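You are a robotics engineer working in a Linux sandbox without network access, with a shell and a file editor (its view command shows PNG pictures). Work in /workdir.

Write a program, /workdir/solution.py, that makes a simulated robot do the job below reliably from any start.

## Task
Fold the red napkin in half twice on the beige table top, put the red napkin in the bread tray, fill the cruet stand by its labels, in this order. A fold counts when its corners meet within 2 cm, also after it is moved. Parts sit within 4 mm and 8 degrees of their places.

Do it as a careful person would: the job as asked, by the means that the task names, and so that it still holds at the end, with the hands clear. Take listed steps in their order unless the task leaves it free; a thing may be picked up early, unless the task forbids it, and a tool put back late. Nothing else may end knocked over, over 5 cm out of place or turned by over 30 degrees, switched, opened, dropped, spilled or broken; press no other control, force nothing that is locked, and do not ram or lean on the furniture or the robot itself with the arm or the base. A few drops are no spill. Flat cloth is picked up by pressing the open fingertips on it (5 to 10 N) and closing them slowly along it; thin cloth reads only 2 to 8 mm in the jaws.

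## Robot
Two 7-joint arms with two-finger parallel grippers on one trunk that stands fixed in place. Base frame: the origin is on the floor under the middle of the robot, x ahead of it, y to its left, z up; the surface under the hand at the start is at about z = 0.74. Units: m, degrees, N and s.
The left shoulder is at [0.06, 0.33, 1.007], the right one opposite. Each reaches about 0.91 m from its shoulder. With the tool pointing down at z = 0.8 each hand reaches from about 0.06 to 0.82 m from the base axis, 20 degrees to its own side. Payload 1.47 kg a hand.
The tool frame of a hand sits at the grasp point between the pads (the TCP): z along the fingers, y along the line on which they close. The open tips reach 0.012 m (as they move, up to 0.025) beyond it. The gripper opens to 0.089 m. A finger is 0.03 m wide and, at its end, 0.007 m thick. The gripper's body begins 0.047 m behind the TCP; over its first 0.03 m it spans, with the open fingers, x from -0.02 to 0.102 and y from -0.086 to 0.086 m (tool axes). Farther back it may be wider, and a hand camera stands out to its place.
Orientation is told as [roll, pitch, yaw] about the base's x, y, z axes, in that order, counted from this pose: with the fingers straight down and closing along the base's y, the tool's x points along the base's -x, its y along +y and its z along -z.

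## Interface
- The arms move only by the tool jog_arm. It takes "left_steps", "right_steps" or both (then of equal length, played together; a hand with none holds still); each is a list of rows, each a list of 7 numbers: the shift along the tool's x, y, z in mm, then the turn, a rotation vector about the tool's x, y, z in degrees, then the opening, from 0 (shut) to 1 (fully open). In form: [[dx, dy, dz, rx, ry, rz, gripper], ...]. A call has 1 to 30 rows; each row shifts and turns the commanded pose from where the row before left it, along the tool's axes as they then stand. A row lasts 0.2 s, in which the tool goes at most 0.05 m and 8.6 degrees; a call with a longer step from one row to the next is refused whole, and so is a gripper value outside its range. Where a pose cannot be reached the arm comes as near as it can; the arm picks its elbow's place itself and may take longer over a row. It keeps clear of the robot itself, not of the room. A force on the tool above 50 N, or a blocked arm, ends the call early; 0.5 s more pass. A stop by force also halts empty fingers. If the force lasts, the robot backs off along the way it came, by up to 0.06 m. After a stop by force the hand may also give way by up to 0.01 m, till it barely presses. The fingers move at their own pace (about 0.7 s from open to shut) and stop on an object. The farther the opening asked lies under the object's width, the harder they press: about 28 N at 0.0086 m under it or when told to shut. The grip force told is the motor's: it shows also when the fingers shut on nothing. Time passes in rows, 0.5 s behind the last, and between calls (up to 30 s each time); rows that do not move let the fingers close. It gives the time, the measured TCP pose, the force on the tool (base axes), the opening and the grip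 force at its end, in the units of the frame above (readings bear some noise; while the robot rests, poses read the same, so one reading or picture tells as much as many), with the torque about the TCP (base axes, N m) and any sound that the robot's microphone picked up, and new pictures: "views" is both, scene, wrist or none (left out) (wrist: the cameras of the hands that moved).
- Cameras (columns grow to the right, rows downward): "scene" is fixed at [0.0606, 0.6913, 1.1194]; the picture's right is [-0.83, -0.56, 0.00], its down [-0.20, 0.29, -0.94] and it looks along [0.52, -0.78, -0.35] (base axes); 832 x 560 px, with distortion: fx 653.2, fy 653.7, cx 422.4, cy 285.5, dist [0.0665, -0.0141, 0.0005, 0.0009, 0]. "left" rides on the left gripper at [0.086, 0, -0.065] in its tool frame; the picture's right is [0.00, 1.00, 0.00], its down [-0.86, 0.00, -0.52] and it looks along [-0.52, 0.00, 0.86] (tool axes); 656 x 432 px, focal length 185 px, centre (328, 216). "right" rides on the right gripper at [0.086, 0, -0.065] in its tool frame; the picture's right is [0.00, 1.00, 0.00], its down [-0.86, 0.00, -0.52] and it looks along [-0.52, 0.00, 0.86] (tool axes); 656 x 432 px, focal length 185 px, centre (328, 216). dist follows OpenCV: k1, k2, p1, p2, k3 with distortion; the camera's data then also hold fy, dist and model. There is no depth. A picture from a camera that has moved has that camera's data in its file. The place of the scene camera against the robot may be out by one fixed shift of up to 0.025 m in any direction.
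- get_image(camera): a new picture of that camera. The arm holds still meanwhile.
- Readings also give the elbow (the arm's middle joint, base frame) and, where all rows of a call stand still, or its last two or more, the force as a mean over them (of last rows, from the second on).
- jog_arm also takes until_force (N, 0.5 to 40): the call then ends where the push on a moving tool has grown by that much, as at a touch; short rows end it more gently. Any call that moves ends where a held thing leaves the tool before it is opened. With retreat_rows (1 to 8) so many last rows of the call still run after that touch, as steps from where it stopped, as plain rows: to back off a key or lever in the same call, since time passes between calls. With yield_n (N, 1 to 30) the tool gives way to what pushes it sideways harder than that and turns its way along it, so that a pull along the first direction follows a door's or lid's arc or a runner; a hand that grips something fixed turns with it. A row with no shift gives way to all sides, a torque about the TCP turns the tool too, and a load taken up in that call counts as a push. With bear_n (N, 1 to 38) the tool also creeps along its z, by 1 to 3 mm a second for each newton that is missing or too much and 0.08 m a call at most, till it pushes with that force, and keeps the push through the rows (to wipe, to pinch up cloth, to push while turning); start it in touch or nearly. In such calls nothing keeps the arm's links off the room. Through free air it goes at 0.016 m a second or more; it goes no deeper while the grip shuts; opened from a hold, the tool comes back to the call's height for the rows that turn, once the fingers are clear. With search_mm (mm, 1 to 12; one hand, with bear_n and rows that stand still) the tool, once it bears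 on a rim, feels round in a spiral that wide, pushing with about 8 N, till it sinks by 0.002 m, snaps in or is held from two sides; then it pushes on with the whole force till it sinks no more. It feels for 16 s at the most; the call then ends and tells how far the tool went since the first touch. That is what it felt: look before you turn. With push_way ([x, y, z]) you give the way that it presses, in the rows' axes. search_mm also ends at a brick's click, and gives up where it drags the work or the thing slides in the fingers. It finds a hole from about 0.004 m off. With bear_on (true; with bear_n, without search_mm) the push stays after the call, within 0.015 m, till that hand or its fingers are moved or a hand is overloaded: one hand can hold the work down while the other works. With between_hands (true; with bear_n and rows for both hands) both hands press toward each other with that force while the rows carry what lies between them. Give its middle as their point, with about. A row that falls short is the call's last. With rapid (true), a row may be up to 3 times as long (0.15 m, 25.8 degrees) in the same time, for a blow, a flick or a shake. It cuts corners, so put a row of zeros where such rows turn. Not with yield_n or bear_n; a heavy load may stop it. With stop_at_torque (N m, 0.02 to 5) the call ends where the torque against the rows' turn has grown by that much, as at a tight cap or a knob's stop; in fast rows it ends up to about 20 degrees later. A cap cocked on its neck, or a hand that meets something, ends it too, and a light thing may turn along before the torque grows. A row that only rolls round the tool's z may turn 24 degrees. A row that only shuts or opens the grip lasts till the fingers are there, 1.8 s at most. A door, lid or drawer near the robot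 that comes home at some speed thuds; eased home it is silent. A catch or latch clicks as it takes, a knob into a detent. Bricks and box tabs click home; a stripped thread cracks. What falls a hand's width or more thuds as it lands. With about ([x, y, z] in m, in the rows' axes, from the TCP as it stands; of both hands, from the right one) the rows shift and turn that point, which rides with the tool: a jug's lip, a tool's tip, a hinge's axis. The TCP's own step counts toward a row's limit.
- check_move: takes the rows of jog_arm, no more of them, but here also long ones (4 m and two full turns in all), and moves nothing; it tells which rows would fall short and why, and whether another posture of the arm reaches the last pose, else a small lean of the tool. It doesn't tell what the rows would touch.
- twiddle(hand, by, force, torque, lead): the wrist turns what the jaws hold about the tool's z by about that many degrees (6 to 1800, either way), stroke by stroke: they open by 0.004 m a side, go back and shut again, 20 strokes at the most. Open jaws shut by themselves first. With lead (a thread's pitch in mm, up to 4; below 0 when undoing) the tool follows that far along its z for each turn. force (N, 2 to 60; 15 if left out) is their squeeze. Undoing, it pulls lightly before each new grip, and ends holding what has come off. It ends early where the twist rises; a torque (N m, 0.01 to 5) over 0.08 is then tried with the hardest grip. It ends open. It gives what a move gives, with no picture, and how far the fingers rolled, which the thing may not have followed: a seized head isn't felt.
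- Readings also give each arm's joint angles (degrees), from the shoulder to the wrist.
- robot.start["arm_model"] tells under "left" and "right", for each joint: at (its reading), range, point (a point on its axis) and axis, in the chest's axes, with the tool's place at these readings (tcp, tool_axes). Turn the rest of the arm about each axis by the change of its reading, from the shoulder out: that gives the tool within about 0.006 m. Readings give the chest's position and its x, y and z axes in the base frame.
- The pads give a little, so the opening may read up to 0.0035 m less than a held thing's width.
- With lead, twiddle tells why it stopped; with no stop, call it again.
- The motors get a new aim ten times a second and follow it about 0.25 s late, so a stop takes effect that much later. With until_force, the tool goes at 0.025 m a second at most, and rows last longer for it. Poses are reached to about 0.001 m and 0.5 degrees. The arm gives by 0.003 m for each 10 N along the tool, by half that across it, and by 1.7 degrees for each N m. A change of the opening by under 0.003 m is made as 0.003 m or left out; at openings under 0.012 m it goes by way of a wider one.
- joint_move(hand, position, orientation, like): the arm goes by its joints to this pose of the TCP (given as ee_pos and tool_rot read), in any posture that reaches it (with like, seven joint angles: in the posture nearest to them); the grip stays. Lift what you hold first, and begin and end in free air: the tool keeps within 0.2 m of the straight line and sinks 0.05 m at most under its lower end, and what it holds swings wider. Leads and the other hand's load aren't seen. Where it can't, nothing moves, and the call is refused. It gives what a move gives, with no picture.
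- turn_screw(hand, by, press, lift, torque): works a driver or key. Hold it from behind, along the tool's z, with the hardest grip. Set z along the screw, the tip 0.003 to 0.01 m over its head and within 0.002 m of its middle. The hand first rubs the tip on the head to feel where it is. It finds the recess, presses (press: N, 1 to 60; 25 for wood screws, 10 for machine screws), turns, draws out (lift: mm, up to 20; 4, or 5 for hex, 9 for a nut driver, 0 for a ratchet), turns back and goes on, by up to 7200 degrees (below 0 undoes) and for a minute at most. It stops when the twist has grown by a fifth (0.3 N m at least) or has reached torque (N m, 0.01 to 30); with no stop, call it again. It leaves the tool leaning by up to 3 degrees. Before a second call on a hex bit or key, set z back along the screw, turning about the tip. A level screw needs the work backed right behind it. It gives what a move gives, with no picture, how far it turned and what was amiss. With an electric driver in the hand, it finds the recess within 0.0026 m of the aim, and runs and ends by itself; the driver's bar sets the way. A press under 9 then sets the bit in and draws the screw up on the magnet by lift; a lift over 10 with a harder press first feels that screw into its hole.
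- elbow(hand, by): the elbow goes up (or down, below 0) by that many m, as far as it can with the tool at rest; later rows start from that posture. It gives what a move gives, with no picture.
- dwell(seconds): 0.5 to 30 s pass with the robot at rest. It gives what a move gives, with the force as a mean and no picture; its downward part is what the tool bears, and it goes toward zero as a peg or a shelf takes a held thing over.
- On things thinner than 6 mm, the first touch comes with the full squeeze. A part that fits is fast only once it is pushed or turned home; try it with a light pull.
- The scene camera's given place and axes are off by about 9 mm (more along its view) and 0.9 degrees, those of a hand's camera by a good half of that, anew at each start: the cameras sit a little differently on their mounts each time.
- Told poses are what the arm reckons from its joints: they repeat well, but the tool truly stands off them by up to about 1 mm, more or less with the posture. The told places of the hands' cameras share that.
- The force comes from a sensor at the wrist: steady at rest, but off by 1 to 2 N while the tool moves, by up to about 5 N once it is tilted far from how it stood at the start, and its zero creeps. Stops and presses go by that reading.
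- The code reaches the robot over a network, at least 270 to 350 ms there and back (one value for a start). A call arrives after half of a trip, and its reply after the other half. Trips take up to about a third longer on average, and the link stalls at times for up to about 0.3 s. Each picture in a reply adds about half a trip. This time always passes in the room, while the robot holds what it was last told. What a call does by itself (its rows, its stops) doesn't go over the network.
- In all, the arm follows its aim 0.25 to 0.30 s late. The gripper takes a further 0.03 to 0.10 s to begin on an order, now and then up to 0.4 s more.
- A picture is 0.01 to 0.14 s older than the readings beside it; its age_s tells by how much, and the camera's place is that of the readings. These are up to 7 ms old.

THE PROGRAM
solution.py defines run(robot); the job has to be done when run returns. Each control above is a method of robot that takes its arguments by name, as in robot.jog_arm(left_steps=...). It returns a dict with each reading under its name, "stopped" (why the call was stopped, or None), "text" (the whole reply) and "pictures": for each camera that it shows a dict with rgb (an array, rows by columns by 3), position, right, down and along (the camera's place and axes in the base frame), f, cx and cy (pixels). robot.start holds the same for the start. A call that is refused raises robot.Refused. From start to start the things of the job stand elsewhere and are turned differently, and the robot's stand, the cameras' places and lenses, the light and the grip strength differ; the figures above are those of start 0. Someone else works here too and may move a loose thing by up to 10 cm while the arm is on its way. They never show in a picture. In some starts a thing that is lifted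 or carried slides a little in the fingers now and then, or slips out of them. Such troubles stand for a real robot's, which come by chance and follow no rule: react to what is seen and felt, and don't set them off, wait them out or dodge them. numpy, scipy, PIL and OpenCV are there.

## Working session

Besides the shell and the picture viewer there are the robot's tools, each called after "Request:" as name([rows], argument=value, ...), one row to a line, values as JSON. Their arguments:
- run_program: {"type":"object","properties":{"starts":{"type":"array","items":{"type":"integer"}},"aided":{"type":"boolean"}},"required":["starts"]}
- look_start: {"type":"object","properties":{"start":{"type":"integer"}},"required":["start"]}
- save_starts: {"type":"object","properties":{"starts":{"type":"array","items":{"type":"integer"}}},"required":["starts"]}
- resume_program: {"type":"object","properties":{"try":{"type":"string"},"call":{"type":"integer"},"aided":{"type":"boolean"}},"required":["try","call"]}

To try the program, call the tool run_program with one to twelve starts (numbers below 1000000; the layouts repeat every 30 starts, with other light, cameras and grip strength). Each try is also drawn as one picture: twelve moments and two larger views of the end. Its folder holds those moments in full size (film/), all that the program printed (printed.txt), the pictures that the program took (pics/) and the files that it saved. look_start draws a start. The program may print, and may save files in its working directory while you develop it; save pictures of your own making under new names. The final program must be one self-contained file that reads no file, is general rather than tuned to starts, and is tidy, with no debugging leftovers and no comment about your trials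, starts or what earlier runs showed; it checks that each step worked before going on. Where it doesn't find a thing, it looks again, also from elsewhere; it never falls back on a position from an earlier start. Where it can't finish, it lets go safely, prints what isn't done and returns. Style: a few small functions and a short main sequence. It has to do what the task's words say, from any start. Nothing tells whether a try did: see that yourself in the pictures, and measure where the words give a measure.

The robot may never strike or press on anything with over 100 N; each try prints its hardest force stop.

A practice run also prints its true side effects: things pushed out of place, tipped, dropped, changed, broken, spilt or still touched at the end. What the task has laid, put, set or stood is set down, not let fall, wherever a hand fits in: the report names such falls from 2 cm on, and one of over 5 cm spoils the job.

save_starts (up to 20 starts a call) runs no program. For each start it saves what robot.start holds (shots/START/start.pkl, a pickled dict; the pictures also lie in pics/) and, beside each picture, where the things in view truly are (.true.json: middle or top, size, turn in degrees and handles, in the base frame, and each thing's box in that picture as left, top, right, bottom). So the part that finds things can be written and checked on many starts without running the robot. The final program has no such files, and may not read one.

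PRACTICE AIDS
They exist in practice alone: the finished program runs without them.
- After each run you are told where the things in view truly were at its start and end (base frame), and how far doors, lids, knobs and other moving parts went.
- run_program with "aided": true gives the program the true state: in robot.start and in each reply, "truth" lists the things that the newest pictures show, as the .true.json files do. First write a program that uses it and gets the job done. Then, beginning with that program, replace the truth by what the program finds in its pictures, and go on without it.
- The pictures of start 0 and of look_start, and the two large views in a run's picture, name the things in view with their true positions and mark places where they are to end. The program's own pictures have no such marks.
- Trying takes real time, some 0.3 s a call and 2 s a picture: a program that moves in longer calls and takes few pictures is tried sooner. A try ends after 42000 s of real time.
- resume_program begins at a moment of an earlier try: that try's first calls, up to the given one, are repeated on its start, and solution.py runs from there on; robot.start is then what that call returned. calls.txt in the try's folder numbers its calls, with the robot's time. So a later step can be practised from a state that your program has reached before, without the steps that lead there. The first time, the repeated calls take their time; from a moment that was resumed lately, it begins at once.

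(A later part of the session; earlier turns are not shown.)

```bash
cd /workdir; cat src/c_find.py src/e_cruets.py
```

```text
# ---------------------------------------------------------------- finding rigid things

SHORT, TALL = 0.062, 0.095
CRUETS = {"salt": SHORT, "pepper": SHORT, "oil": TALL, "vinegar": TALL, "herbs": SHORT}
BODY_COLOURS = {"salt": (-0.14, -0.01, -0.03), "pepper": (-0.85, 0, -0.02), "oil": (-0.5, 0.13, 0.54),
                "vinegar": (-0.75, 0.17, 0.04), "herbs": (-0.68, -0.33, 0.24)}
LABEL_COLOURS = {"salt": (0.01, -0.05, -0.12), "pepper": (-0.4, -0.05, -0.14), "oil": (-0.38, 0.1, 0.78),
                 "vinegar": (-0.33, 0.09, -0.07), "herbs": (-0.18, -0.22, 0.02)}
RING_PITCH, RING_FLOOR, RING_TOP = 0.05, 0.005, 0.025


def edge_score(views, outline):
    """How well outlines follow edges in the views, from 0 to 1; outline(view) gives their points and tangents."""
    total, seen, most = 0, 0, 0
    for view in views:
        points, tangents = outline(view)
        u, v = np.moveaxis(unit(view.project(points + 0.002 * tangents) - view.project(points)), -1, 0)
        uu, uv, vv = np.moveaxis(view.sample(view.slopes, points), -1, 0)
        along = uu * u * u + 2 * uv * u * v + vv * v * v
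        rise = np.maximum(np.sqrt(np.abs(uu + vv - along)) - np.sqrt(np.abs(along)), 0)
        weight = view.sees(points)
        total, seen, most = total + (weight * rise / (rise + 0.08)).sum(-1), seen + weight.sum(-1), points.shape[-2]
    return total / np.maximum(seen, 0.8 * most * min(len(views), 2))


def refine(score, guess, steps):
    """Climb from a guess to the nearest top of score; returns the place and its score."""
    offsets = grid(*[(0, -1, 1, -2, 2)] * len(guess)) * steps
    for scale in (0.5, 0.25, 0.1):
        values = score(guess + scale * offsets)
        guess = guess + scale * offsets[values.argmax()]
    return guess, values.max()


def search(score, middle, reach, steps):
    """The best place within reach of middle, and its score."""
    places = middle + grid(*[np.arange(-r, r + s / 2, s) for r, s in zip(reach, steps)])
    values = np.concatenate([score(places[i:i + 3000]) for i in range(0, len(places), 3000)])
    return max((refine(score, place, steps) for place in places[np.argsort(-values)[:4]]), key=lambda hit: hit[1])


def placed(places, points, directions=False):
    """Points (or directions) of a thing's own frame, for the thing standing at each (x, y, turn)."""
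    turned_points = points @ turned(np.outer(places[:, 2], UP)).mT
    return turned_points if directions else turned_points + np.c_[places[:, :2], np.full(len(places), TABLE_Z)][:, None]


def segments(ends, count):
    """Points and tangents along straight lines."""
    ends = np.array(ends, float)
    points = np.linspace(ends[:, 0], ends[:, 1], count, axis=1)
    return points.reshape(-1, 3), unit(ends[:, 1] - ends[:, 0]).repeat(count, 0)


def circle(centre, radius, count):
    out = np.c_[heading(np.arange(count) * 360 / count), np.zeros(count)]
    return centre + radius * out, np.cross(UP, out)


def find_shape(views, parts, middle, reach, steps):
    """Where a thing with these outline parts stands, as (x, y, turn), and how well it fits there."""
    points, tangents = (np.concatenate(column) for column in zip(*parts))

    def score(places):
        outline = placed(places, points), placed(places, tangents, directions=True)
        return edge_score(views, lambda view: outline)

    return search(score, middle, reach, vec(steps))


def find_table(view):
    """The table's middle, from its near and left edges and the light top within them, and how well it fits there."""
    points, tangents = segments([[(-0.378, 0.34, 0), (-0.378, -0.03, 0)], [(0.1, 0.359, 0), (-0.37, 0.359, 0)]], 25)
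    within = np.concatenate([points + depth * np.cross(UP, tangents) for depth in (0.008, 0.02)])
    dark = np.clip(-2 * view.balance(vec(0.66, 0.05)).colours[..., 0] - 0.4, 0, 1) * view.clear

    def score(places):
        middles = at_height(places, TABLE_Z)[:, None]
        return edge_score([view], lambda _: (middles + points, tangents)) - 2 * view.sample(dark, middles + within).mean(1)

    return search(score, vec(0.63, 0.02), (0.14, 0.14), vec(0.003, 0.003))


def find_tray(views, middle, reach):
    sides = [[turned(turn * UP) @ (0.115, y, 0.035) for y in (-0.09, 0.09)] for turn in range(0, 360, 90)]
    return find_shape(views, [segments(sides, 8)], middle, reach, (0.005, 0.005, 3))


def tray_box(tray):
    return box(vec(tray[:2], TABLE_Z), (0.1, 0.1, 0.018), (0, 0, tray[2]), 0.018)


def slots(stand, x=0.0, z=RING_FLOOR):
    """The five places along the stand, from left to right."""
    return placed(stand[None], np.array([(x, RING_PITCH * (2 - i), z) for i in range(5)]))[0]


def find_stand(views, middle, reach):
    """The stand's middle ring and its turn, from the rims of the rings and the frames of the labels."""
    parts = []
    for y in RING_PITCH * np.arange(-2, 3):
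        parts.append(circle(vec(0, y, RING_TOP), 0.0185, 8))
        parts.append(segments([[(x, y - 0.014, 0.004), (x, y + 0.014, 0.004)] for x in (-0.0265, -0.0405)], 2))
        parts.append(segments([[(-0.03, y + s, 0.004), (-0.037, y + s, 0.004)] for s in (-0.022, 0.022)], 2))
    return find_shape(views, parts, middle, reach, (0.003, 0.003, 1.5))


def read_labels(views, stand):
    """Which ring belongs to each cruet, from the colours of the labels."""
    points = slots(stand, -0.0335, 0.004)[:, None] + np.outer(np.linspace(-0.017, 0.017, 9), vec(heading(stand[2] + 90), 0))
    seen = np.concatenate([view.sees(points) for view in views], 1)
    colours = np.concatenate([view.sample(view.colours, points) for view in views], 1)
    misfit = [(likeness(colours, colour) * seen).sum(1) / np.maximum(seen.sum(1), 1) for colour in LABEL_COLOURS.values()]
    return dict(zip(LABEL_COLOURS, linear_sum_assignment(misfit, maximize=True)[1]))


def likeness(colours, colour):
    return np.exp(-0.5 * norm((colours - colour) / (vec(0.33, 0.07, 0.09) + vec(0, 0.2, 0.2) * np.abs(colour))) ** 2)


def cap_outline(feet, height, wider=0.0):
    """Points and tangents round the caps of cruets that stand with their feet at these points."""
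    points, tangents = circle((height - 0.0045) * UP, (0.0135 if height == SHORT else 0.0085) + wider, 12)
    return feet[:, None] + points, tangents


def cap_contrast(view, feet, height, margin):
    """How much cooler in colour than its surroundings the place of each cap is, from -1 to 1."""
    inner, outer = (view.sample(view.warmth, cap_outline(feet, height, wider)[0]) for wider in (-margin, margin))
    return np.tanh((outer - inner) / 0.12).mean(1)


def cap_fit(view, feet, height):
    """How well a cap seen from close by fits at each place."""
    rim, beside = (edge_score([view], lambda _: cap_outline(feet, height, wider)) for wider in (0, 0.003))
    return cap_contrast(view, feet, height, 0.0015) + rim - 0.5 * beside


def cruet_signs(views, feet, name):
    """How well the cap, the sides and the colour of a cruet show at each place; near views count most."""
    values, weights, height = [], [], CRUETS[name]
    for view in views:
        towards = unit(view.position - feet - 0.04 * UP) * (1, 1, 0)
        levels, across = np.outer(vec(0.28, 0.43, 0.58) * height, UP), 0.0155 * np.cross(UP, unit(towards))
        front = (feet + 0.014 * unit(towards))[:, None] + levels
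        sides = np.concatenate([(feet + side * across)[:, None] + levels for side in (-1, 1)], 1)
        values.append([cap_contrast(view, feet, height, 0.003), edge_score([view], lambda _: (sides, UP)),
                       likeness(view.sample(view.colours, front), BODY_COLOURS[name]).mean(1)])
        slant = view.sees(front).all(1) * np.clip(4 * norm(towards) - 0.5, 0, 1)
        weights.append(np.minimum(0.33 / norm(view.position - feet), 1) ** 2
                       * [view.sees(cap_outline(feet, height, 0.003)[0]).all(1), slant, slant])
    return (np.array(values) * weights).sum(0) / np.maximum(np.sum(weights, 0), 1)


def find_cruets(views, table, stand, rings, tray):
    """The feet of the cruets that stand upright on the table or, partly hidden, in the stand."""
    feet = at_height(table + grid(np.arange(-0.37, 0.22, 0.004), np.arange(-0.35, 0.355, 0.004)), TABLE_Z)
    free = (norm(feet[:, None] - slots(stand)).min(1) > 0.032) & (distance_to(feet + 0.018 * UP, [tray_box(tray)]) > 0.004)
    feet = np.concatenate([feet[free], slots(stand)])
    scores, found = {}, {}
    for name in CRUETS:
        cap, sides, colour = cruet_signs(views, feet, name)
        scores[name] = (1.3 * cap + 0.55 * sides + 0.4 * colour) * np.minimum(colour + 0.6, 1)
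        scores[name][rings[name] - 5] += 0.21
    while scores:
        name = max(scores, key=lambda name: scores[name].max())
        score = scores.pop(name)
        log('  cruet', name, feet[score.argmax()], round(score.max(), 2))
        if score.max() > 0.75:
            found[name] = feet[score.argmax()]
            scores = {other: score * (norm(feet - found[name]) > 0.028) for other, score in scores.items()}
    return found


# ---------------------------------------------------------------- the scene

class Scene:
    """Where things were last seen: the stand and the tray as (x, y, turn), the cruets by their feet."""

    def __init__(self, views, table):
        self.table, self.spread = table, spread_place(table)
        for reach in (0.03, 0.12):
            self.stand, stand_fit = find_stand(views, vec(table + (0.05, 0.03), 0), (reach, reach, 8))
            if stand_fit > 0.42:
                break
        self.tray, tray_fit = find_tray(views, vec(table + (-0.19, -0.15), 0), (0.1, 0.12, 45))
        self.tray[2] = wrap(self.tray[2], 0, 90)
        self.rings = read_labels(views, self.stand)
        self.cruets = find_cruets(views, table, self.stand, self.rings, self.tray)
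        self.cloth = cloth_box(views, table)
        self.sure = stand_fit > 0.35 and tray_fit > 0.4
        log('SCENE', self.stand, round(stand_fit, 2), self.tray, round(tray_fit, 2), list(map(int, self.rings.values()))); compare(self)

    def slot(self, name):
        return slots(self.stand)[self.rings[name]]

    def waiting(self):
        """The cruets that are not in their rings."""
        return [name for name in CRUETS if name not in self.cruets or norm(self.cruets[name] - self.slot(name)) > 0.02]

    def obstacles(self, *but):
        things = {name: box(foot, (0.004, 0.004, CRUETS[name] - 0.01), rounding=0.013) for name, foot in self.cruets.items()}
        things["rings"] = box(vec(self.stand[:2], TABLE_Z), (0.022, 0.122, RING_TOP), (0, 0, self.stand[2]))
        things["plate"] = box(slots(self.stand, -0.009, 0)[2], (0.034, 0.128, 0.004), (0, 0, self.stand[2]))
        things["tray"] = tray_box(self.tray)
        return furniture(self.table) + [thing for name, thing in things.items() if name not in but]


def find_bearings(rig):
    """Calibrate both hands' cameras and find the table."""
    first = {hand: rig.robot.start["pictures"][hand] for hand in HANDS}
    for y in (0.22, 0.3, 0.14):
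        rig.travel("left", vec(0.4, y, 1.1, 90, 0, 0))
        rig.mounts["left"] = calibrate([first["left"], rig.picture("left")], rig.pose("left")[:3], rig.tool("left"))
        table, fit = find_table(rig.look("left"))
        log('TABLE', table, round(fit, 2), TRUTH.get('beige table top', {}).get('top'))
        if fit > 0.45:
            break
    else:
        raise Failed("the table is not in sight")
    rig.table = table
    rig.travel("right", vec(rig.table + (-0.07, 0), 1.0, -90, 0, 0))
    rig.mounts["right"] = calibrate([first["right"], rig.picture("right")], rig.pose("right")[:3], rig.tool("right"))


def survey(rig):
    """Look the table over with both hands, and again from elsewhere if something is not found."""
    views = []
    rig.robot.tag = f'survey{rig.robot.calls}'
    for x, stations in ((-0.07, [(0.25, 0), (0.12, -0.1), (0, -0.19)]), (-0.17, [(0.05, -0.15), (0.25, 0.03)])):
        for station in stations:
            poses = {hand: arm.in_reach(vec(rig.table + (x, y), 1.0, 90 * arm.sign, 0, 0))
                     for (hand, arm), y in zip(rig.arms.items(), station)}
            if not views:
                rig.travel_both(poses)
            rig.move({hand: dict(to=poses[hand], opening=OPEN) for hand in HANDS})
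            views += [rig.look(hand).balance(rig.table) for hand in HANDS]
        scene = Scene(views, rig.table)
        if scene.sure and len(scene.cruets) == len(CRUETS):
            break
    if not scene.sure:
        raise Failed("the cruet stand or the bread tray is not in sight")
    return scene


# ---------------------------------------------------------------- moving cruets

GRIP_HEIGHT, LOOK_Z, TRAVEL_Z, WIDE, LOOSE = 0.047, 0.87, 0.93, 0.046, 0.040
Carry = namedtuple("Carry", "merit name hand tilt posture pick_spin place_spin")


def hold_pose(foot, spin, tilt):
    """Hand poses that hold an upright cruet with its foot at this point."""
    spin = np.asarray(spin)[..., None]
    pose = np.concatenate([foot + 0 * spin, spin, tilt * heading(spin[..., 0])], -1)
    pose[..., :3] += GRIP_HEIGHT * UP - 0.008 * tool_axes(pose)[..., 2]
    return pose


def holds_at(arm, foot, tilt, opening, boxes):
    """Spins for holding a cruet there, and by spin and elbow swing their merits and the postures above."""
    offsets, swings = np.arange(-135, 136, 15), [0] if arm.sign > 0 else [0, -20, -40]
    spins, (offset, swing) = bearing(foot[:2] - arm.shoulder[:2]) + offsets, grid(offsets, swings).T
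    poses = hold_pose(foot, spins.repeat(len(swings)), tilt)
    (low, low_ok), (high, high_ok) = (arm.inverse(poses + rise * np.eye(6)[2], swing) for rise in (0, TRAVEL_Z - poses[0, 2]))
    room = arm.clearance(np.linspace(low, high, 4).reshape(-1, 7), opening, boxes).reshape(4, -1).min(0)
    merit = np.minimum(room, 0.015) - 1e-4 * abs(tilt) - 1e-5 * np.abs(offset) - 3e-5 * np.abs(swing)
    return spins, np.where(low_ok & high_ok, merit, -1).reshape(len(spins), -1), high.reshape(len(spins), -1, 7)


def plan_carry(rig, scene, name, source, target):
    """The roomiest way for one hand to take a cruet from source to target."""
    plans, boxes = [Carry(-1, name, *[None] * 5)], scene.obstacles(name, "rings", "plate")
    for (hand, arm), tilt in itertools.product(rig.arms.items(), (0, 15, 28, 40)):
        if norm(np.array([source, target])[:, :2] - arm.shoulder[:2]).max() < 0.73 + 0.004 * tilt and max(plan.merit for plan in plans) < 0.014 - 1e-4 * tilt:
            pick_spins, pick, postures = holds_at(arm, source, tilt, WIDE, boxes)
            place_spins, place, _ = holds_at(arm, target, tilt, LOOSE, boxes)
            turn = np.abs(pick_spins[:, None] - place_spins)[..., None]
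            merits = (0.9 * np.minimum(pick[:, None], place) + 0.1 * np.maximum(pick[:, None], place)
                      - 1e-5 * turn - 5e-4 * np.maximum(turn * tilt / 40 - 70, 0))
            i, j, swing = np.unravel_index(merits.argmax(), merits.shape)
            plans.append(Carry(merits.max(), name, hand, tilt, postures[i, swing], pick_spins[i], place_spins[j]))
    return max(plans, key=lambda plan: plan.merit)


def plan_parking(rig, scene, name, near, suits):
    """A plan and a target for moving a cruet to a free place that suits, as near to a point as may be."""
    spots = at_height(scene.table + grid(np.arange(-0.335, 0.09, 0.02), np.arange(-0.32, 0.33, 0.02)), TABLE_Z)
    spots = spots[suits(spots)]
    liking = np.minimum(distance_to(spots + 0.015 * UP, scene.obstacles(name) + scene.cloth), 0.055) - 0.04 * norm(spots - near)
    options = []
    while len(options) < 6 and not any(plan.merit > 0.005 for plan, _ in options):
        spot = spots[liking.argmax()]
        options.append((plan_carry(rig, scene, name, scene.cruets[name], spot), spot))
        liking[norm(spots - spot) < 0.05] = -1
    return max(options, key=lambda option: option[0].merit)


def low_way(arm, scene, plan, source, target, spins):
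    """Hand poses that carry a cruet from source to target, round or just over what stands between."""
    share, lifts = np.linspace(0, 1, 14)[:, None], vec(0.016, 0.042, 0.055, 0.085, 0.115)
    bends = at_height(grid(*[np.arange(-0.6, 0.61, 0.15)] * 2), 0)[:, None]
    tracks = source + share * (target - source) + share * (1 - share) * bends
    feet = tracks + lifts[:, None, None, None] * UP
    poses = hold_pose(feet, np.linspace(*spins, 14) + 0 * feet[..., 0], plan.tilt)
    boxes = scene.obstacles(plan.name) + scene.cloth
    room = np.minimum(room_for(*hand_balls(poses[..., :3], tool_axes(poses), 0.032), boxes),
                      room_for(feet[..., None, :] + np.outer((0.01, 0.04), UP), 0.019, boxes))
    level = maximum_filter1d(np.argmax((room > 0.006) | (lifts == lifts[-1])[:, None, None], 0), 3)
    off_table = (np.abs(tracks - vec(scene.table, TABLE_Z)) > (0.35, 0.34, 1)).any((1, 2))
    cost = (norm(np.diff(tracks, axis=1)) * (0.02 + lifts[level[:, 1:]])).sum(1) + off_table
    ways = [poses[level[k], k, range(14)] for k in np.argsort(cost)[:20]] + [poses[-1, len(bends) // 2]]
    for way in ways:
        joints, reached = arm.inverse(way, plan.posture[2])
        if reached.all() and arm.clearance(joints, 0.032, furniture(scene.table)).min() > 0:
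            break
    log('  way', (way[:, 2] - TABLE_Z - GRIP_HEIGHT).round(2))
    return way


def holding(rig, hand):
    return 0.026 < rig.width(hand) < 0.036


def pick_up(rig, scene, plan):
    """Take a close look at a cruet and grip it; returns its foot, or None if it is not there."""
    hand, foot = plan.hand, scene.cruets[plan.name]
    rig.go_to(hand, plan.posture)
    rig.move({hand: dict(to=hold_pose(foot, plan.pick_spin, plan.tilt), z=LOOK_Z, opening=OPEN)})
    rig.robot.tag = plan.name + '-low'
    view = rig.look(hand)
    place, fit = search(lambda places: cap_fit(view, at_height(places, foot[2]), CRUETS[plan.name]),
                        foot[:2], (0.01, 0.01), vec(0.002, 0.002))
    log('  low', round(fit, 2), err(plan.name, place))
    if fit < 0.7:
        return None
    foot = at_height(place, foot[2])
    pose = hold_pose(foot, plan.pick_spin, plan.tilt)
    if (rig.move({hand: [dict(to=pose[:2], opening=WIDE, rows=2), dict(z=foot[2] + CRUETS[plan.name] + 0.02, rows=2)]})
            or rig.move({hand: dict(to=pose)}, until_force=4)):
        return None
    rig.move({hand: dict(opening=0)})
    return foot if holding(rig, hand) else None


def set_down(rig, hand, pose, in_ring):
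    """Lower the held cruet until it stands; where it lands on the ring's rim, lift it and try again close by."""
    if rig.pose(hand)[2] > pose[2] + 0.055:
        rig.move({hand: dict(to=pose, by=(0, 0, 0.05))}, step=0.02)
    for shift in [vec(0, 0), *0.0025 * heading(np.arange(0, 360, 60)), *0.0045 * heading(np.arange(0, 360, 45))]:
        rig.move({hand: [dict(to=pose[:2] + shift), dict(z=pose[2] - 0.008)]}, until_force=3, step=0.004)
        gap = rig.pose(hand)[2] - pose[2]
        log('  down dz', shift, round(gap, 4), rig.width(hand))
        if not (in_ring and holding(rig, hand) and 0.0145 < gap < 0.0215):
            break
        rig.move({hand: dict(by=(0, 0, 0.006))})
    return holding(rig, hand) and gap < (0.0145 if in_ring else 0.04)


def look_at_stand(rig, scene, hand):
    """Find the stand anew from close by, with the hand that is to fill it."""
    rig.travel(hand, vec(scene.stand[:2] + (-0.1, 0.04 * rig.arms[hand].sign), 0.9, 0, 12, 0))
    rig.robot.tag = 'stand'
    stand, fit = find_stand([rig.look(hand)], scene.stand, (0.015, 0.015, 6))
    log('  stand', stand, round(fit, 2), err('stand', stand[:2] - 0.009 * heading(stand[2])))
    seated = [name for name in CRUETS if name not in scene.waiting()]
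    scene.stand = stand
    scene.cruets.update({name: scene.slot(name) for name in seated})
    return fit > 0.3


def move_cruet(rig, scene, plan, spot=None):
    """Carry a cruet to a spot on the table, or else into its ring; tells whether it stands there now."""
    log('MOVE', plan.name, plan.hand, plan.tilt, round(plan.merit, 3), 'spins', round(plan.pick_spin), round(plan.place_spin), spot, 't', rig.reading['time'])
    hand, done = plan.hand, False
    rig.rest(other_hand(hand))
    if spot is None and not look_at_stand(rig, scene, hand):
        return False
    target = scene.slot(plan.name) if spot is None else spot
    if (source := pick_up(rig, scene, plan)) is not None:
        way = low_way(rig.arms[hand], scene, plan, source, target, (plan.pick_spin, plan.place_spin))
        if not rig.move({hand: [dict(to=pose) for pose in way]}, step=0.03):
            done = set_down(rig, hand, hold_pose(target, plan.place_spin, plan.tilt), spot is None)
        if not done and holding(rig, hand):
            put_back(rig, scene, plan, source)
    rig.move({hand: dict(opening=max(LOOSE, rig.width(hand)))})
    rig.move({hand: [dict(z=LOOK_Z + 0.01, rows=4), dict(z=TRAVEL_Z, opening=OPEN)]})
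    scene.cruets[plan.name] = target
    peek(rig, plan.name + '-done', hand); log('  END', done, err(plan.name, target))
    return done


def put_back(rig, scene, plan, source):
    """Return the held cruet to where it came from."""
    pose = hold_pose(source, plan.pick_spin, plan.tilt)
    log('  PUT BACK')
    here = rig.pose(plan.hand)
    way = hold_pose(np.linspace(at_height(here, TABLE_Z), source, 8) + 0.12 * UP, np.linspace(here[3], pose[3], 8), plan.tilt)
    rig.move({plan.hand: [dict(to=stop) for stop in way]}, step=0.03)
    set_down(rig, plan.hand, pose, source[2] > TABLE_Z + 0.002)


def out_of_the_way(scene, name, feet):
    """Whether a cruet there leaves room for working the napkin."""
    zone = box(vec(scene.table + (-0.17, 0.16), TABLE_Z), (0.2, 0.2, 1))
    return distance_to(feet, [zone]) > (0.03 if CRUETS[name] == SHORT else 0.08)


def make_room(rig, scene):
    """Set aside the cruets that stand where the napkin is to be folded."""
    for _ in range(8):
        options = [plan_parking(rig, scene, name, foot, lambda spots: out_of_the_way(scene, name, spots + (-0.003, 0.025, 0)))
                   for name, foot in scene.cruets.items() if not out_of_the_way(scene, name, foot)]
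        plan, spot = max(options, key=lambda option: option[0].merit, default=(None, None))
        if plan is None or plan.merit < -0.004:
            break
        if not move_cruet(rig, scene, plan, spot):
            scene = survey(rig)
    return scene


def next_carry(rig, scene, relayed):
    """The next cruet to move, the short ones first; one that no hand can bring to its ring goes to a spot in front."""
    options, front = [], vec(scene.stand[:2] - (0.15, 0), TABLE_Z)
    for name in sorted((name for name in scene.waiting() if name in scene.cruets), key=CRUETS.get):
        options.append((plan_carry(rig, scene, name, scene.cruets[name], scene.slot(name)), None))
        if options[-1][0].merit < 0 and name not in relayed:
            options.append(plan_parking(rig, scene, name, front, lambda spots: spots[:, 0] < scene.stand[0] - 0.08))
        if options[-1][0].merit > 0:
            break
    plan, spot = max(options, key=lambda option: option[0].merit, default=(None, None))
    if plan is None or plan.merit < -0.025:
        raise Failed("out of sight or reach: " + ", ".join(scene.waiting()))
    return plan, spot


def fill_stand(rig):
    """Put each cruet in the ring with its label, and check the stand with a last survey."""
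    scene, relayed, setbacks = survey(rig), [], 0
    while scene.waiting():
        if setbacks > 6:
            raise Failed("not in the stand: " + ", ".join(scene.waiting()))
        plan, spot = next_carry(rig, scene, relayed)
        done = move_cruet(rig, scene, plan, spot)
        if done and spot is not None:
            relayed.append(plan.name)
        if not done or not scene.waiting():
            scene, setbacks = survey(rig), setbacks + 1
```

```bash
cd /workdir; cat src/d_napkin.py; sed -n 1,330p src/f_cloth.py
```

```text
# ---------------------------------------------------------------- seeing the napkin

SIDE = 0.32


def spread_place(table):
    """Where the napkin is spread: on the table's near left quarter, and nearer its edge if the table is far off."""
    return table + (np.interp(table[0], (0.66, 0.71), (-0.175, -0.198)), 0.17)


def redness(view):
    return view.tones @ np.float32([1, -2, 1])


def cloth_box(views, table):
    """A list with the box round the napkin, if it is in sight."""
    if not (napkin := Napkin(views, table + (-0.15, 0.05))):
        return []
    centre, size, turn = cv2.minAreaRect(np.float32(napkin.outline))
    return [box(vec(centre, TABLE_Z), vec(size, 0.12) / 2, turn * UP)]


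class Napkin:
    """The napkin's outline where all views agree on it, anticlockwise with a point every 2 mm; false if not in sight."""

    def __init__(self, views, middle, z=TABLE_Z + 0.002):
        cells = grid(*[np.arange(-0.3, 0.3, 0.001)] * 2) + middle
        points = np.c_[cells, np.full(len(cells), z)]
        seen = np.array([view.sees(points) for view in views])
        red = np.array([view.sample(redness(view), points) for view in views]) > 0.25
        mask = ((red | ~seen).all(0) & seen.any(0)).reshape(600, 600).astype(np.uint8)
        mask = cv2.morphologyEx(mask, cv2.MORPH_OPEN, np.ones((3, 3)))
        contours = cv2.findContours(mask, cv2.RETR_EXTERNAL, cv2.CHAIN_APPROX_NONE)[0]
        contour = max(contours, key=cv2.contourArea, default=np.zeros((1, 1, 2), np.int32))
        self.area = cv2.contourArea(contour) * 1e-6 / SIDE ** 2
        line = gaussian_filter1d(cells[0] + 0.001 * contour[:, 0, ::-1], 1.5, axis=0, mode="wrap")
        run = np.r_[0, np.cumsum(norm(np.diff(line, axis=0)))]
        self.outline = np.stack([np.interp(np.arange(0, run[-1], 0.002), run, part) for part in line.T], 1)

    def __bool__(self):
        return self.area > 0.08

    def at(self, index):
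        return self.outline[index % len(self.outline)]

    def angles(self, span):
        """The inner angle at every point of the outline, measured over span points each way."""
        ahead, back = (np.roll(self.outline, shift, 0) - self.outline for shift in (-span, span))
        return (bearing(back) - bearing(ahead)) % 360

    def tips(self):
        angles = self.angles(12)
        return np.flatnonzero((angles == minimum_filter1d(angles, 31, mode="wrap")) & (angles < 135))

    def straight_run(self, tip, way):
        """For how many points the outline runs nearly straight on from a tip."""
        points = self.at(tip + way * np.arange(166)) - self.at(tip)
        bulge = np.tril(np.abs(left_of(unit(points)) @ points.T)).max(1)
        return int(np.argmax(np.r_[bulge > 0.004 + 0.03 * norm(points), True])) - 1

    def corner(self, way, among=True):
        """The outermost corner in a direction, where the two edges that lead to it cross."""
        index = np.where(among, self.outline @ way, -np.inf).argmax()
        lines = [(self.at(index + side * np.arange(4, 11)).mean(0), self.at(index + side * np.arange(11, 18)).mean(0))
                 for side in (-1, 1)]
        normals = np.array([left_of(unit(b - a)) for a, b in lines])
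        crossing = np.linalg.lstsq(normals, [n @ a for n, (a, b) in zip(normals, lines)])[0]
        return crossing if norm(crossing - self.at(index)) < 0.008 else self.at(index)

    def square_corner(self, way, among=True):
        """The apex of the right angle that fits best round the outermost tip in a direction, and its distance from the cloth."""
        near = self.at(np.where(among, self.outline @ way, -np.inf).argmax() + np.arange(-22, 23))
        axes = heading(bearing(way) + np.arange(-12, 13, 2)[:, None] + (-45, 45))
        depths = near @ axes.mT
        best = (depths.max(1, keepdims=True) - depths).min(2).mean(1).argmin()
        apex = depths[best].max(0) @ axes[best]
        return apex, norm(near - apex).min()

    def diagonals(self):
        """The directions of the four corners, anticlockwise from the near right one."""
        return heading(wrap(cv2.minAreaRect(np.float32(1000 * self.outline))[2], 0, 90) + vec(-135, -45, 45, 135))

    def corners(self):
        return np.array([self.corner(way) for way in self.diagonals()])

    def square(self):
        """Where the four corners belong, and how much of each is crumpled or tucked away."""
        return map(np.array, zip(*map(self.square_corner, self.diagonals())))

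    def crossings(self, point, way):
        """Where a line through the napkin crosses its outline."""
        off, along = np.abs((self.outline - point) @ left_of(way)), (self.outline - self.outline.mean(0)) @ way
        ends = self.outline[[np.where(side * along > 0, off, 1).argmin() for side in (-1, 1)]]
        return point + np.outer((ends - point) @ way, way)

    def flaws(self):
        """How much the right, far, left and near edges lack at their corners, in length, and in their neighbours' length."""
        apexes, missing = self.square()
        lengths = side_lengths(apexes)
        return (np.maximum(missing, np.roll(missing, -1)) + np.maximum(0.316 - lengths, 0)
                + np.maximum(0.311 - np.minimum(np.roll(lengths, 1), np.roll(lengths, -1)), 0))


def side_lengths(corners):
    return norm(np.roll(corners, -1, 0) - corners)


def overhang(view, point, way):
    """By how much the cloth on the table reaches beyond a point in this direction, within 2 cm."""
    offsets = grid(np.linspace(-0.015, 0.015, 7), np.linspace(-0.02, 0.02, 81))
    red = view.sample(redness(view), at_height(point + offsets @ [left_of(way), way], TABLE_Z + 0.002)) > 0.25
    return np.median(np.where(red, offsets[:, 1], -0.02).reshape(7, -1).max(1))


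def top_edge(view, corner, along, inward, z=TABLE_Z + 0.003):
    """How far inside a corner the top layer's edge runs, going by the innermost sharp line in the cloth."""
    insets, run = np.arange(-0.006, 0.058, 0.0004), np.arange(0, 0.03, 0.0006)
    offsets = insets[:, None] + np.linspace(-0.2, 0.2, 11)[:, None, None] * run
    points = corner + (0.016 + run[:, None]) * along + offsets[..., None] * inward
    shade = view.sample(np.log(view.rgb[..., 0] + 20), at_height(points, z)).mean(-1)
    sharp = np.abs(gaussian_filter1d(shade, 1.6) - gaussian_filter1d(shade, 3.2)).max(0)
    return max(insets[(sharp == maximum_filter1d(sharp, 11)) & (sharp > 0.01) & (insets < 0.053)], default=0)


def open_corner(view, napkin, ways, z):
    """The corners that show where the folded napkin's open sides, facing these ways, meet; the top layer's comes last."""
    tips = napkin.outline[(napkin.outline @ (ways + 0.2 * ways[::-1]).T).argmax(0)]
    outer = (tips @ ways.T).max(0) @ ways
    top = outer - sum(top_edge(view, outer, -along, -out, z) * out for out, along in (ways, ways[::-1]))
    return np.vstack([tips, top])


def lookouts(rig, middle):
    return {hand: arm.in_reach(vec(middle + (0, 0.1 * arm.sign), 1.03, 90 * arm.sign, 0, 0)) for hand, arm in rig.arms.items()}


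def gather(rig, middle):
    """Bring both hands, from wherever they are, over the napkin's place."""
    rig.travel_both(lookouts(rig, middle))


def look_at_napkin(rig, middle):
    """See the napkin from above with both hands; arms that are held up or whose elbows have wandered are set square again."""
    stopped = rig.move({hand: dict(to=pose, opening=OPEN) for hand, pose in lookouts(rig, middle).items()})
    if stopped or max(abs(rig.joints(hand)[2]) for hand in HANDS) > 35:
        log('  ELBOW', stopped, *(rig.joints(hand).round() for hand in HANDS))
        rig.move({hand: dict(z=max(rig.pose(hand)[2], 0.95), opening=OPEN) for hand in HANDS})
        gather(rig, middle)
    return Napkin([rig.look(hand) for hand in HANDS], middle)


# ---------------------------------------------------------------- handling cloth
# A hold is (offset, spin, lean): a hand's place, spin and lean along the line that the hands share.

PINCH_WIDTH, PINCH_Z, BLUNT = 0.04, 0.767, 0.008
STILL, LEFT_SHOULDER, CHANCE = vec(0, 0), vec(0.06, 0.33), np.random.default_rng(0)


def hold_poses(rig, holds, place, z, line, roll=0):
    """The hands' poses for these holds; with roll, the fingers lean towards the right of the line."""
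    along, across = heading(line), heading(line - 90)
    return {hand: rig.arms[hand].in_reach(vec(place + offset * along, z, line + spin, lean * along + roll * across))
            for hand, (offset, spin, lean) in holds.items()}


def widened(holds, by):
    return {hand: (offset + by / 2 * np.sign(offset), spin, lean) for hand, (offset, spin, lean) in holds.items()}


def hand_spin(arm, at, axis, turn, goal):
    """A spin along this axis that leaves the wrist room to turn on by turn on its way to goal."""
    outward = bearing(np.array([at, goal]) - arm.shoulder[:2])
    spins = wrap(axis + vec(0, 180), outward[0])
    strain = np.maximum(np.abs(spins - outward[0]), np.abs(spins + turn - outward[1]))
    return spins[(np.maximum(strain, 160) - arm.sign * np.sin(np.radians(spins + turn))).argmin()]


def room_to_pinch(scene, pose, stroke=STILL):
    """Whether both fingertips would rest on the table there, not too near the robot and clear of all else."""
    on_table = abs(tool_axes(pose)[2, 1]) < 0.08 and pose[0] > scene.table[0] - 0.36 and pose[1] < scene.table[1] + 0.345
    places = pose[:3] + np.array([vec(STILL, -0.005), vec(stroke, -0.005)])
    if not on_table or pose[0] < 0.24 or norm(places[:, :2] - LEFT_SHOULDER).min() < 0.243:
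        return False
    return room_for(*hand_balls(places, tool_axes(pose), PINCH_WIDTH), scene.obstacles()).min() > 0.003


def arms_apart(rig, poses):
    """Whether the hands have room side by side, and their forearms too with the elbows a little out."""
    (left, radii), (right, _) = (arm.balls(arm.inverse(poses[hand][None], 0)[0], PINCH_WIDTH) for hand, arm in rig.arms.items())
    radii = np.minimum(radii, 0.047)
    return (norm(left[0, :, None] - right[0]) - radii[:, None] - radii).min() > 0.02


def can_pinch(rig, scene, poses):
    return all(room_to_pinch(scene, pose) for pose in poses.values()) and arms_apart(rig, poses)


def touch_down(rig, poses, opening):
    """Bring the fingertips from above to just over the table; rises again if something is in the way."""
    stopped = rig.move({hand: [dict(to=pose + (0, 0, 0.08, 0, 0, 0), opening=opening), dict(to=pose, rows=3)]
                        for hand, pose in poses.items()}, step=0.048)
    if stopped:
        rig.move({hand: dict(by=(0, 0, 0.06)) for hand in poses})
    return not stopped


def pinch(rig, poses, outward=STILL, force=7, layers=None):
    """Pinch up the cloth at each hand's pose and lift it a little; lets go again unless all hands hold some.

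    At an edge that faces outward the inner finger stands still, so that the rest of the cloth stays put.
    Where several layers have to be caught, layers gives the hand and the least and most that its jaws then read.
    """
    if not touch_down(rig, poses, PINCH_WIDTH):
        return False
    for _ in range(3):
        if (gap := max(map(rig.width, poses))) > 0.015:
            rig.opening.update(dict.fromkeys(poses, gap))
            shut = dict(opening=0, by=vec(outward * (0.003 - gap / 2), 0), rows=gap / (0.004 if outward.any() else 0.007))
            rig.move({hand: [dict(rows=5), shut] for hand in poses}, bear_n=force)
    rig.move({hand: dict(by=(0, 0, 0.02)) for hand in poses})
    peek(rig, 'pinched', *(layers[:1] if layers else []))
    if holds_cloth(rig, poses) and (layers is None or layers[1] < rig.width(layers[0]) < layers[2]):
        return True
    rig.move({hand: dict(z=pose[2] + 0.004) for hand, pose in poses.items()})
    let_go(rig, poses, outward, PINCH_WIDTH + 0.005)
    return False


def holds_cloth(rig, hands):
    return all(0.0006 < rig.width(hand) < 0.02 for hand in hands)


def let_go(rig, hands, way=None, opening=PINCH_WIDTH):
    """Open the fingers and rise. Given a way, one finger holds the cloth down and the other strokes it flat that way."""
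    if way is None:
        rig.move({hand: dict(opening=opening, rows=3) for hand in hands})
    else:
        stroke = dict(opening=opening, by=vec(way * (opening / 2 - 0.002), -1.3 * opening ** 2), rows=opening / 0.006)
        rig.move({hand: [dict(rows=5), stroke] for hand in hands}, bear_n=7)
    rig.move({hand: dict(by=(0, 0, 0.07), rows=3) for hand in hands})


def close_astride(rig, poses, way, gaps, rise, still, force):
    """Bear down and close the fingers through these gaps, with the outer one, towards way, lower by rise.

    The outer finger (still = 1) or the inner one (-1) stays at the place of its hand's pose.
    """
    slopes = np.minimum(rise / (gaps + 0.007), 0.2)
    shifts = np.c_[np.outer(FINGERTIP * slopes - still * gaps / 2, way), (gaps / 2 + 0.007) * slopes - 1.3 * gaps ** 2,
                   0 * gaps, -np.outer(np.degrees(slopes), way)]
    if touch_down(rig, {hand: pose + shifts[0] + (0, 0, 0.004, 0, 0, 0) for hand, pose in poses.items()}, gaps[0]):
        rig.move({hand: [dict(rows=6), *(dict(by=step[:3], lean=pose[4:] + shift[4:], opening=gap) for step, shift, gap
                                         in zip(np.diff(shifts, axis=0), shifts[1:], gaps[1:])), dict(rows=2)]
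                  for hand, pose in poses.items()}, bear_n=force)
    log('  ASTRIDE', *[(h, round(1000 * (rig.pose(h)[2] - p[2] - shifts[-1, 2]), 1), rig.reading[h + '_wrist_force'], rig.width(h)) for h, p in poses.items()])


def sweep_up(rig, poses, outward, depth, rise, least):
    """Grip all layers at an edge: the inner finger stands this deep inside it and the outer one sweeps in over the table.

    Lets go again unless the jaws of all hands then read at least least.
    """
    start = vec(0.7 * depth * outward, 0, 0, 0, 0)
    poses = {hand: rig.arms[hand].in_reach(pose + start) - start for hand, pose in poses.items()}
    close_astride(rig, poses, outward, np.linspace(depth + 0.005, 0, 14), rise, -1, 10)
    rig.move({hand: dict(opening=0) for hand in poses})
    peek(rig, 'swept', *poses)
    if all(least < rig.width(hand) < 0.02 for hand in poses):
        return True
    let_go(rig, poses, outward, depth)
    return False


def draw_taut(rig, holds, line, longest):
    """Part the hands until the hanging cloth is taut between them; returns the holds for that width."""
    def span():
        return norm(rig.pose("left")[:2] - rig.pose("right")[:2])

    rig.move({"right": dict(by=vec((span() - longest) * heading(line), 0))}, until_force=2.5, step=0.002)
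    log('  taut', round(2 * holds["left"][0], 4), round(span(), 4), round(longest, 4))
    return widened(holds, span() - 0.003 - 2 * holds["left"][0])


def carry(rig, holds, stops, roll=0):
    """Take the held cloth through (place, height, line, rows) stops."""
    poses = [(hold_poses(rig, holds, place, z, line, roll), rows) for place, z, line, rows in stops]
    return rig.move({hand: [dict(to=pose[hand], rows=rows) for pose, rows in poses] for hand in holds}, step=0.048)


def hoist(rig, holds, lines, place, z):
    """Lift the held cloth clear and bring it to hang over a place, turning it from one line to the other."""
    here = np.mean([rig.pose(hand)[:2] for hand in holds], 0)
    return carry(rig, holds, [(here + share * (place - here), z - 0.1 * (1 - share) * (z > 1), np.interp(share, (0, 1), lines), 3)
                              for share in (0.1, 0.6, 1, 1)])


def lay(rig, holds, lines, end, side, length):
    """Lift cloth that will hang by this length and lay it down as far as end.

    The hands move to the right of their line, or with side -1 to its left. If they are held up, the left goes on alone.
    """
    way, touch, line = side * heading(lines[1] - 90), TABLE_Z + 0.002 + length, lines[1]
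    start, low = end - (length - 0.01) * way, PINCH_Z + 0.002
    landing = [(start + 0.02 * way, touch - 0.012, line, 3), (end - 0.015 * way, low + 0.016, line, length / 0.026), (end, low, line, 2)]
    if (hoist(rig, holds, lines, start - 0.03 * way, touch + 0.03) or carry(rig, holds, landing)) and rig.pose("left")[2] > 0.82:
        log('HELD UP')
        rig.move({"right": [dict(opening=PINCH_WIDTH, rows=3), dict(by=(0, -0.12, 0.03))]}, step=0.02)
        middle = (start + end) / 2 + (0, 0.06)
        rig.move({"left": [dict(to=middle, z=1.1), dict(to=rig.arms["left"].in_reach(vec(middle, low + 0.01, rig.pose("left")[3], 0, 0)))]})
    peek(rig, 'laid')


# ---------------------------------------------------------------- spreading the napkin

def hem_spots(napkin, first, last, way, depth=0.021):
    """Choices of (place, outward) for pinching near both ends of a straight stretch of outline, and the way inward."""
    along = unit(napkin.at(last) - napkin.at(first))
    inward = depth * way * left_of(along)
    return [[(napkin.at(end + side * way * slide) + inward, -side * along) for slide in (7, 14, 21, 28)]
            for end, side in ((first, 1), (last, -1))], inward


def lifting_pairs(napkin, free_side, turn):
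    """Pairs of places that may be neighbouring corners, as (merit, choices, inward or None).

    What hung lowest, towards free_side, is the surest; with turn, the right edge comes first.
    """
    angles, free = napkin.angles(12), free_side * (napkin.outline - napkin.outline.mean(0))[:, 0]
    for pair in map(list, itertools.combinations(napkin.tips(), 2)):
        tips = napkin.outline[pair]
        outward = [unit(napkin.at(tip) - (napkin.at(tip - 12) + napkin.at(tip + 12)) / 2) for tip in pair]
        merit = (np.interp(norm(tips[0] - tips[1]), (0, SIDE, 0.34, 0.5), (0, 0.48, 0.48, 0)) + 2 * free[pair].max()
                 - 0.0015 * np.maximum(angles[pair] - 90, 0).sum())
        yield (merit - (napkin.area > 0.7),
               [[(tip - depth * out, out) for depth in (0.019, 0.03, 0.045)] for tip, out in zip(tips, outward)], None)
    for tip, way in itertools.product(napkin.tips(), (-1, 1) if free_side else ()):
        count = napkin.straight_run(tip, way)
        pair = [tip, min((tip + way * np.arange(max(count - 20, 0), count + 1)) % len(angles), key=lambda i: angles[i])]
        length, blunt = norm(napkin.at(pair[0]) - napkin.at(pair[1])), np.minimum(np.abs(angles[pair] - 90), 60)
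        if length > 0.17:
            yield (0.3 + 1.5 * length + np.sort(free[pair]) @ (0.3, 2) - blunt @ (0.002, 0.001), *hem_spots(napkin, *pair, way))
    if napkin.area > 0.85:
        ends, flaws = norm(napkin.corners()[:, None] - napkin.outline).argmin(1), napkin.flaws()
        for side, liking in enumerate((0.03 if turn else -0.007, 0.008 * free_side, -0.1, -0.008 * free_side)):
            yield 2 + liking - flaws[side], *hem_spots(napkin, *ends[[side, side - 3]], 1)


def plan_pinches(rig, scene, choices):
    """Poses for both hands at the first free choices, the line between them, and the holds along it."""
    spots = [next(((at, out) for at, out in end if room_to_pinch(scene, vec(at, PINCH_Z, bearing(out), 0, 0))), None)
             for end in choices]
    if None in spots:
        return None
    spots.sort(key=lambda spot: -spot[0] @ (0.2, 1))
    across = spots[0][0] - spots[1][0]
    line, poses, holds = wrap(bearing(across), 90), {}, {}
    for (hand, arm), (at, out) in zip(rig.arms.items(), spots):
        turn, offset = wrap(90 * arm.sign - bearing(out), 90 - line), arm.sign * (norm(across) / 2 + 0.003)
        spin = hand_spin(arm, at, bearing(out), turn, scene.spread + (-0.15, offset))
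        poses[hand], holds[hand] = arm.in_reach(vec(at, PINCH_Z, spin, 0, 0)), (offset, spin + turn - 90, 0)
    if can_pinch(rig, scene, poses) and arms_apart(rig, hold_poses(rig, holds, scene.spread, 1, 90)):
        return poses, line, holds
    return None


def lay_out(rig, scene, holds, line, free_side):
    """Lay the napkin, held by a hem, flat with its free edge far from the robot (1) or near it (-1)."""
    lay(rig, holds, (line, 90), scene.spread - (0.124 * free_side, 0), -free_side, SIDE - 0.02)
    let_go(rig, holds, vec(-free_side, 0))
    return free_side


def shake_out(rig, scene, poses, line, holds, inward, face):
    """Lift the napkin by two places and lay it out, with face -1 the other side up; returns the side of its free edge."""
    log('pair', inward is not None, False, poses['left'].round(2), poses['right'].round(2))
    if not pinch(rig, poses, STILL if inward is None else -unit(inward)):
        return None
    if inward is not None:
        return lay_out(rig, scene, holds, line, face * np.sign(heading(line - 90) @ inward))
    middle = scene.spread
    carry(rig, widened(holds, 0.04), [(middle + (0, 0.04), 1.0, 90, 1)])
    rig.move({"right": dict(to=vec(middle[0], rig.pose("left")[1] - 0.37))}, until_force=2.5)
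    span = min(rig.pose("left")[1] - rig.pose("right")[1] - 0.01, 0.3)
    lay(rig, widened(holds, span - 2 * holds["left"][0]), (90, 90), middle - (0.11, 0), -1, 0.25)
    let_go(rig, holds)
    return 1


def draw_out(rig, scene, pose, length=0.24):
    """Lift the napkin with the left hand alone, to hang by about this length, and lay it in the open."""
    rig.rest("right")
    if pinch(rig, {"left": pose}):
        lay(rig, {"left": (0, pose[3] - 90, 0)}, (90, 90), scene.spread + (-0.07, 0.03), -1, length)
        let_go(rig, ["left"])
    gather(rig, scene.spread)
    return 1


def fetch(rig, scene, napkin):
    """Draw out a napkin that two hands cannot get at."""
    log('pair F F')
    spots = napkin.outline[::5] + 0.025 * left_of(unit(np.roll(napkin.outline, -3, 0) - np.roll(napkin.outline, 3, 0)))[::5]
    for spot, spin in itertools.product(sorted(spots, key=lambda spot: norm(spot - scene.spread + (0.1, -0.1))), (0, 45, -45, 90)):
        if room_to_pinch(scene, vec(spot, PINCH_Z, spin, 0, 0)):
            if room_to_pinch(scene, pose := rig.arms["left"].in_reach(vec(spot, PINCH_Z, spin, 0, 0))):
                return draw_out(rig, scene, pose)
    raise Failed("the napkin cannot be reached")


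def take_out(rig, scene, towards=STILL):
    """Lift the napkin out of the tray by its top layer, as far towards a corner as there is room, so that it falls open."""
    rig.rest("right")
    rig.travel("left", vec(scene.tray[:2] + (0, 0.03), 0.95, scene.tray[2], 0, 0))
    rig.move({"left": dict(opening=OPEN)})
    spots = scene.tray[:2] + grid(*[np.linspace(-0.045, 0.045, 7)] * 2) @ heading(scene.tray[2] + vec(0, 90))
    view = rig.look("left")
    red = view.sample(redness(view), at_height(spots[:, None] + 0.02 * heading(vec(0, 90, 180, 270)), TABLE_Z + 0.01)) > 0.25
    if red.any():
        spot = spots[(red.sum(1) + spots @ towards - 0.3 * norm(spots - scene.tray[:2])).argmax()]
        draw_out(rig, scene, rig.arms["left"].in_reach(vec(spot, PINCH_Z + 0.012, scene.tray[2], 0, 0)), 0.33)
    gather(rig, scene.spread)


def recover(rig, scene):
    """See the napkin on the table; if it is not there, look in the tray and take it out."""
    for _ in range(4):
        napkin = look_at_napkin(rig, scene.spread)
        if napkin and (distance_to(at_height(napkin.outline, TABLE_Z), [tray_box(scene.tray)]) > 0).mean() > 0.3:
            return napkin
        take_out(rig, scene)
    raise Failed("the napkin is not to be seen on the table")


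def smooth(rig, scene, napkin):
    """Stroke crumpled corners flat, outwards; tells whether there were any."""
    (square, lacking), stroked = napkin.square(), False
    for corner, missing in zip(square, lacking):
        out = unit(corner - square.mean(0))
        hand, start = HANDS[int(out[1] < 0)], corner - max(0.06, 2 * missing + 0.02) * out
        arm = rig.arms[hand]
        pose = arm.in_reach(vec(start, PINCH_Z, wrap(bearing(out) + 90, bearing(start - arm.shoulder[:2]), 180), 0, 0))
        if BLUNT < missing < 0.04 and room_to_pinch(scene, pose, 0.055 * out):
            log('SMOOTH', hand, round(missing, 3), pose.round(2))
            if touch_down(rig, {hand: pose}, 0.004):
                let_go(rig, [hand], out, 0.075)
            rig.move({hand: dict(to=lookouts(rig, scene.spread)[hand], opening=OPEN)})
            stroked = True
    return stroked


def sound_hem(rig, scene, napkin, picky):
    """The ends of a hem that is fit for the first fold, or None; if picky, all four corners have to be whole."""
    limit = 0.012 * slack(rig)
    if napkin.area < 0.9 or (picky and list(napkin.square())[1].max() > limit):
        return None
    for side in (3, 1, 0):
        ends = napkin.corners()[[side, side - 3]]
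        if napkin.flaws()[side] < limit and can_pinch(rig, scene, hem_holds(rig, ends)[0]):
            return ends
    return None


def spread(rig, scene, facing, setbacks):
    """Work the napkin open until it lies flat; returns the ends of a hem to fold it by.

    If it is folded, facing is the way that its top layer's free edge faces. After a setback in the first fold
    it has to lie better, and after every second one it is laid out anew in any case.
    """
    free_side, best, flawed, misses, fresh = 0, 0, 0, 0, setbacks % 2 or not setbacks
    while rig.reading["time"] < 1.3 * PATIENCE:
        released = np.array([rig.pose(hand)[:2] for hand in HANDS])
        napkin, picky = recover(rig, scene), setbacks and flawed < 4
        ends = sound_hem(rig, scene, napkin, picky)
        if ends is None and napkin.area > 0.85 and (setbacks or flawed) and smooth(rig, scene, napkin):
            napkin = recover(rig, scene)
            ends = sound_hem(rig, scene, napkin, picky)
        if ends is not None and fresh:
            return ends
        stuck, best = napkin.area < min(best + 0.03, 0.8), max(best, napkin.area)
```

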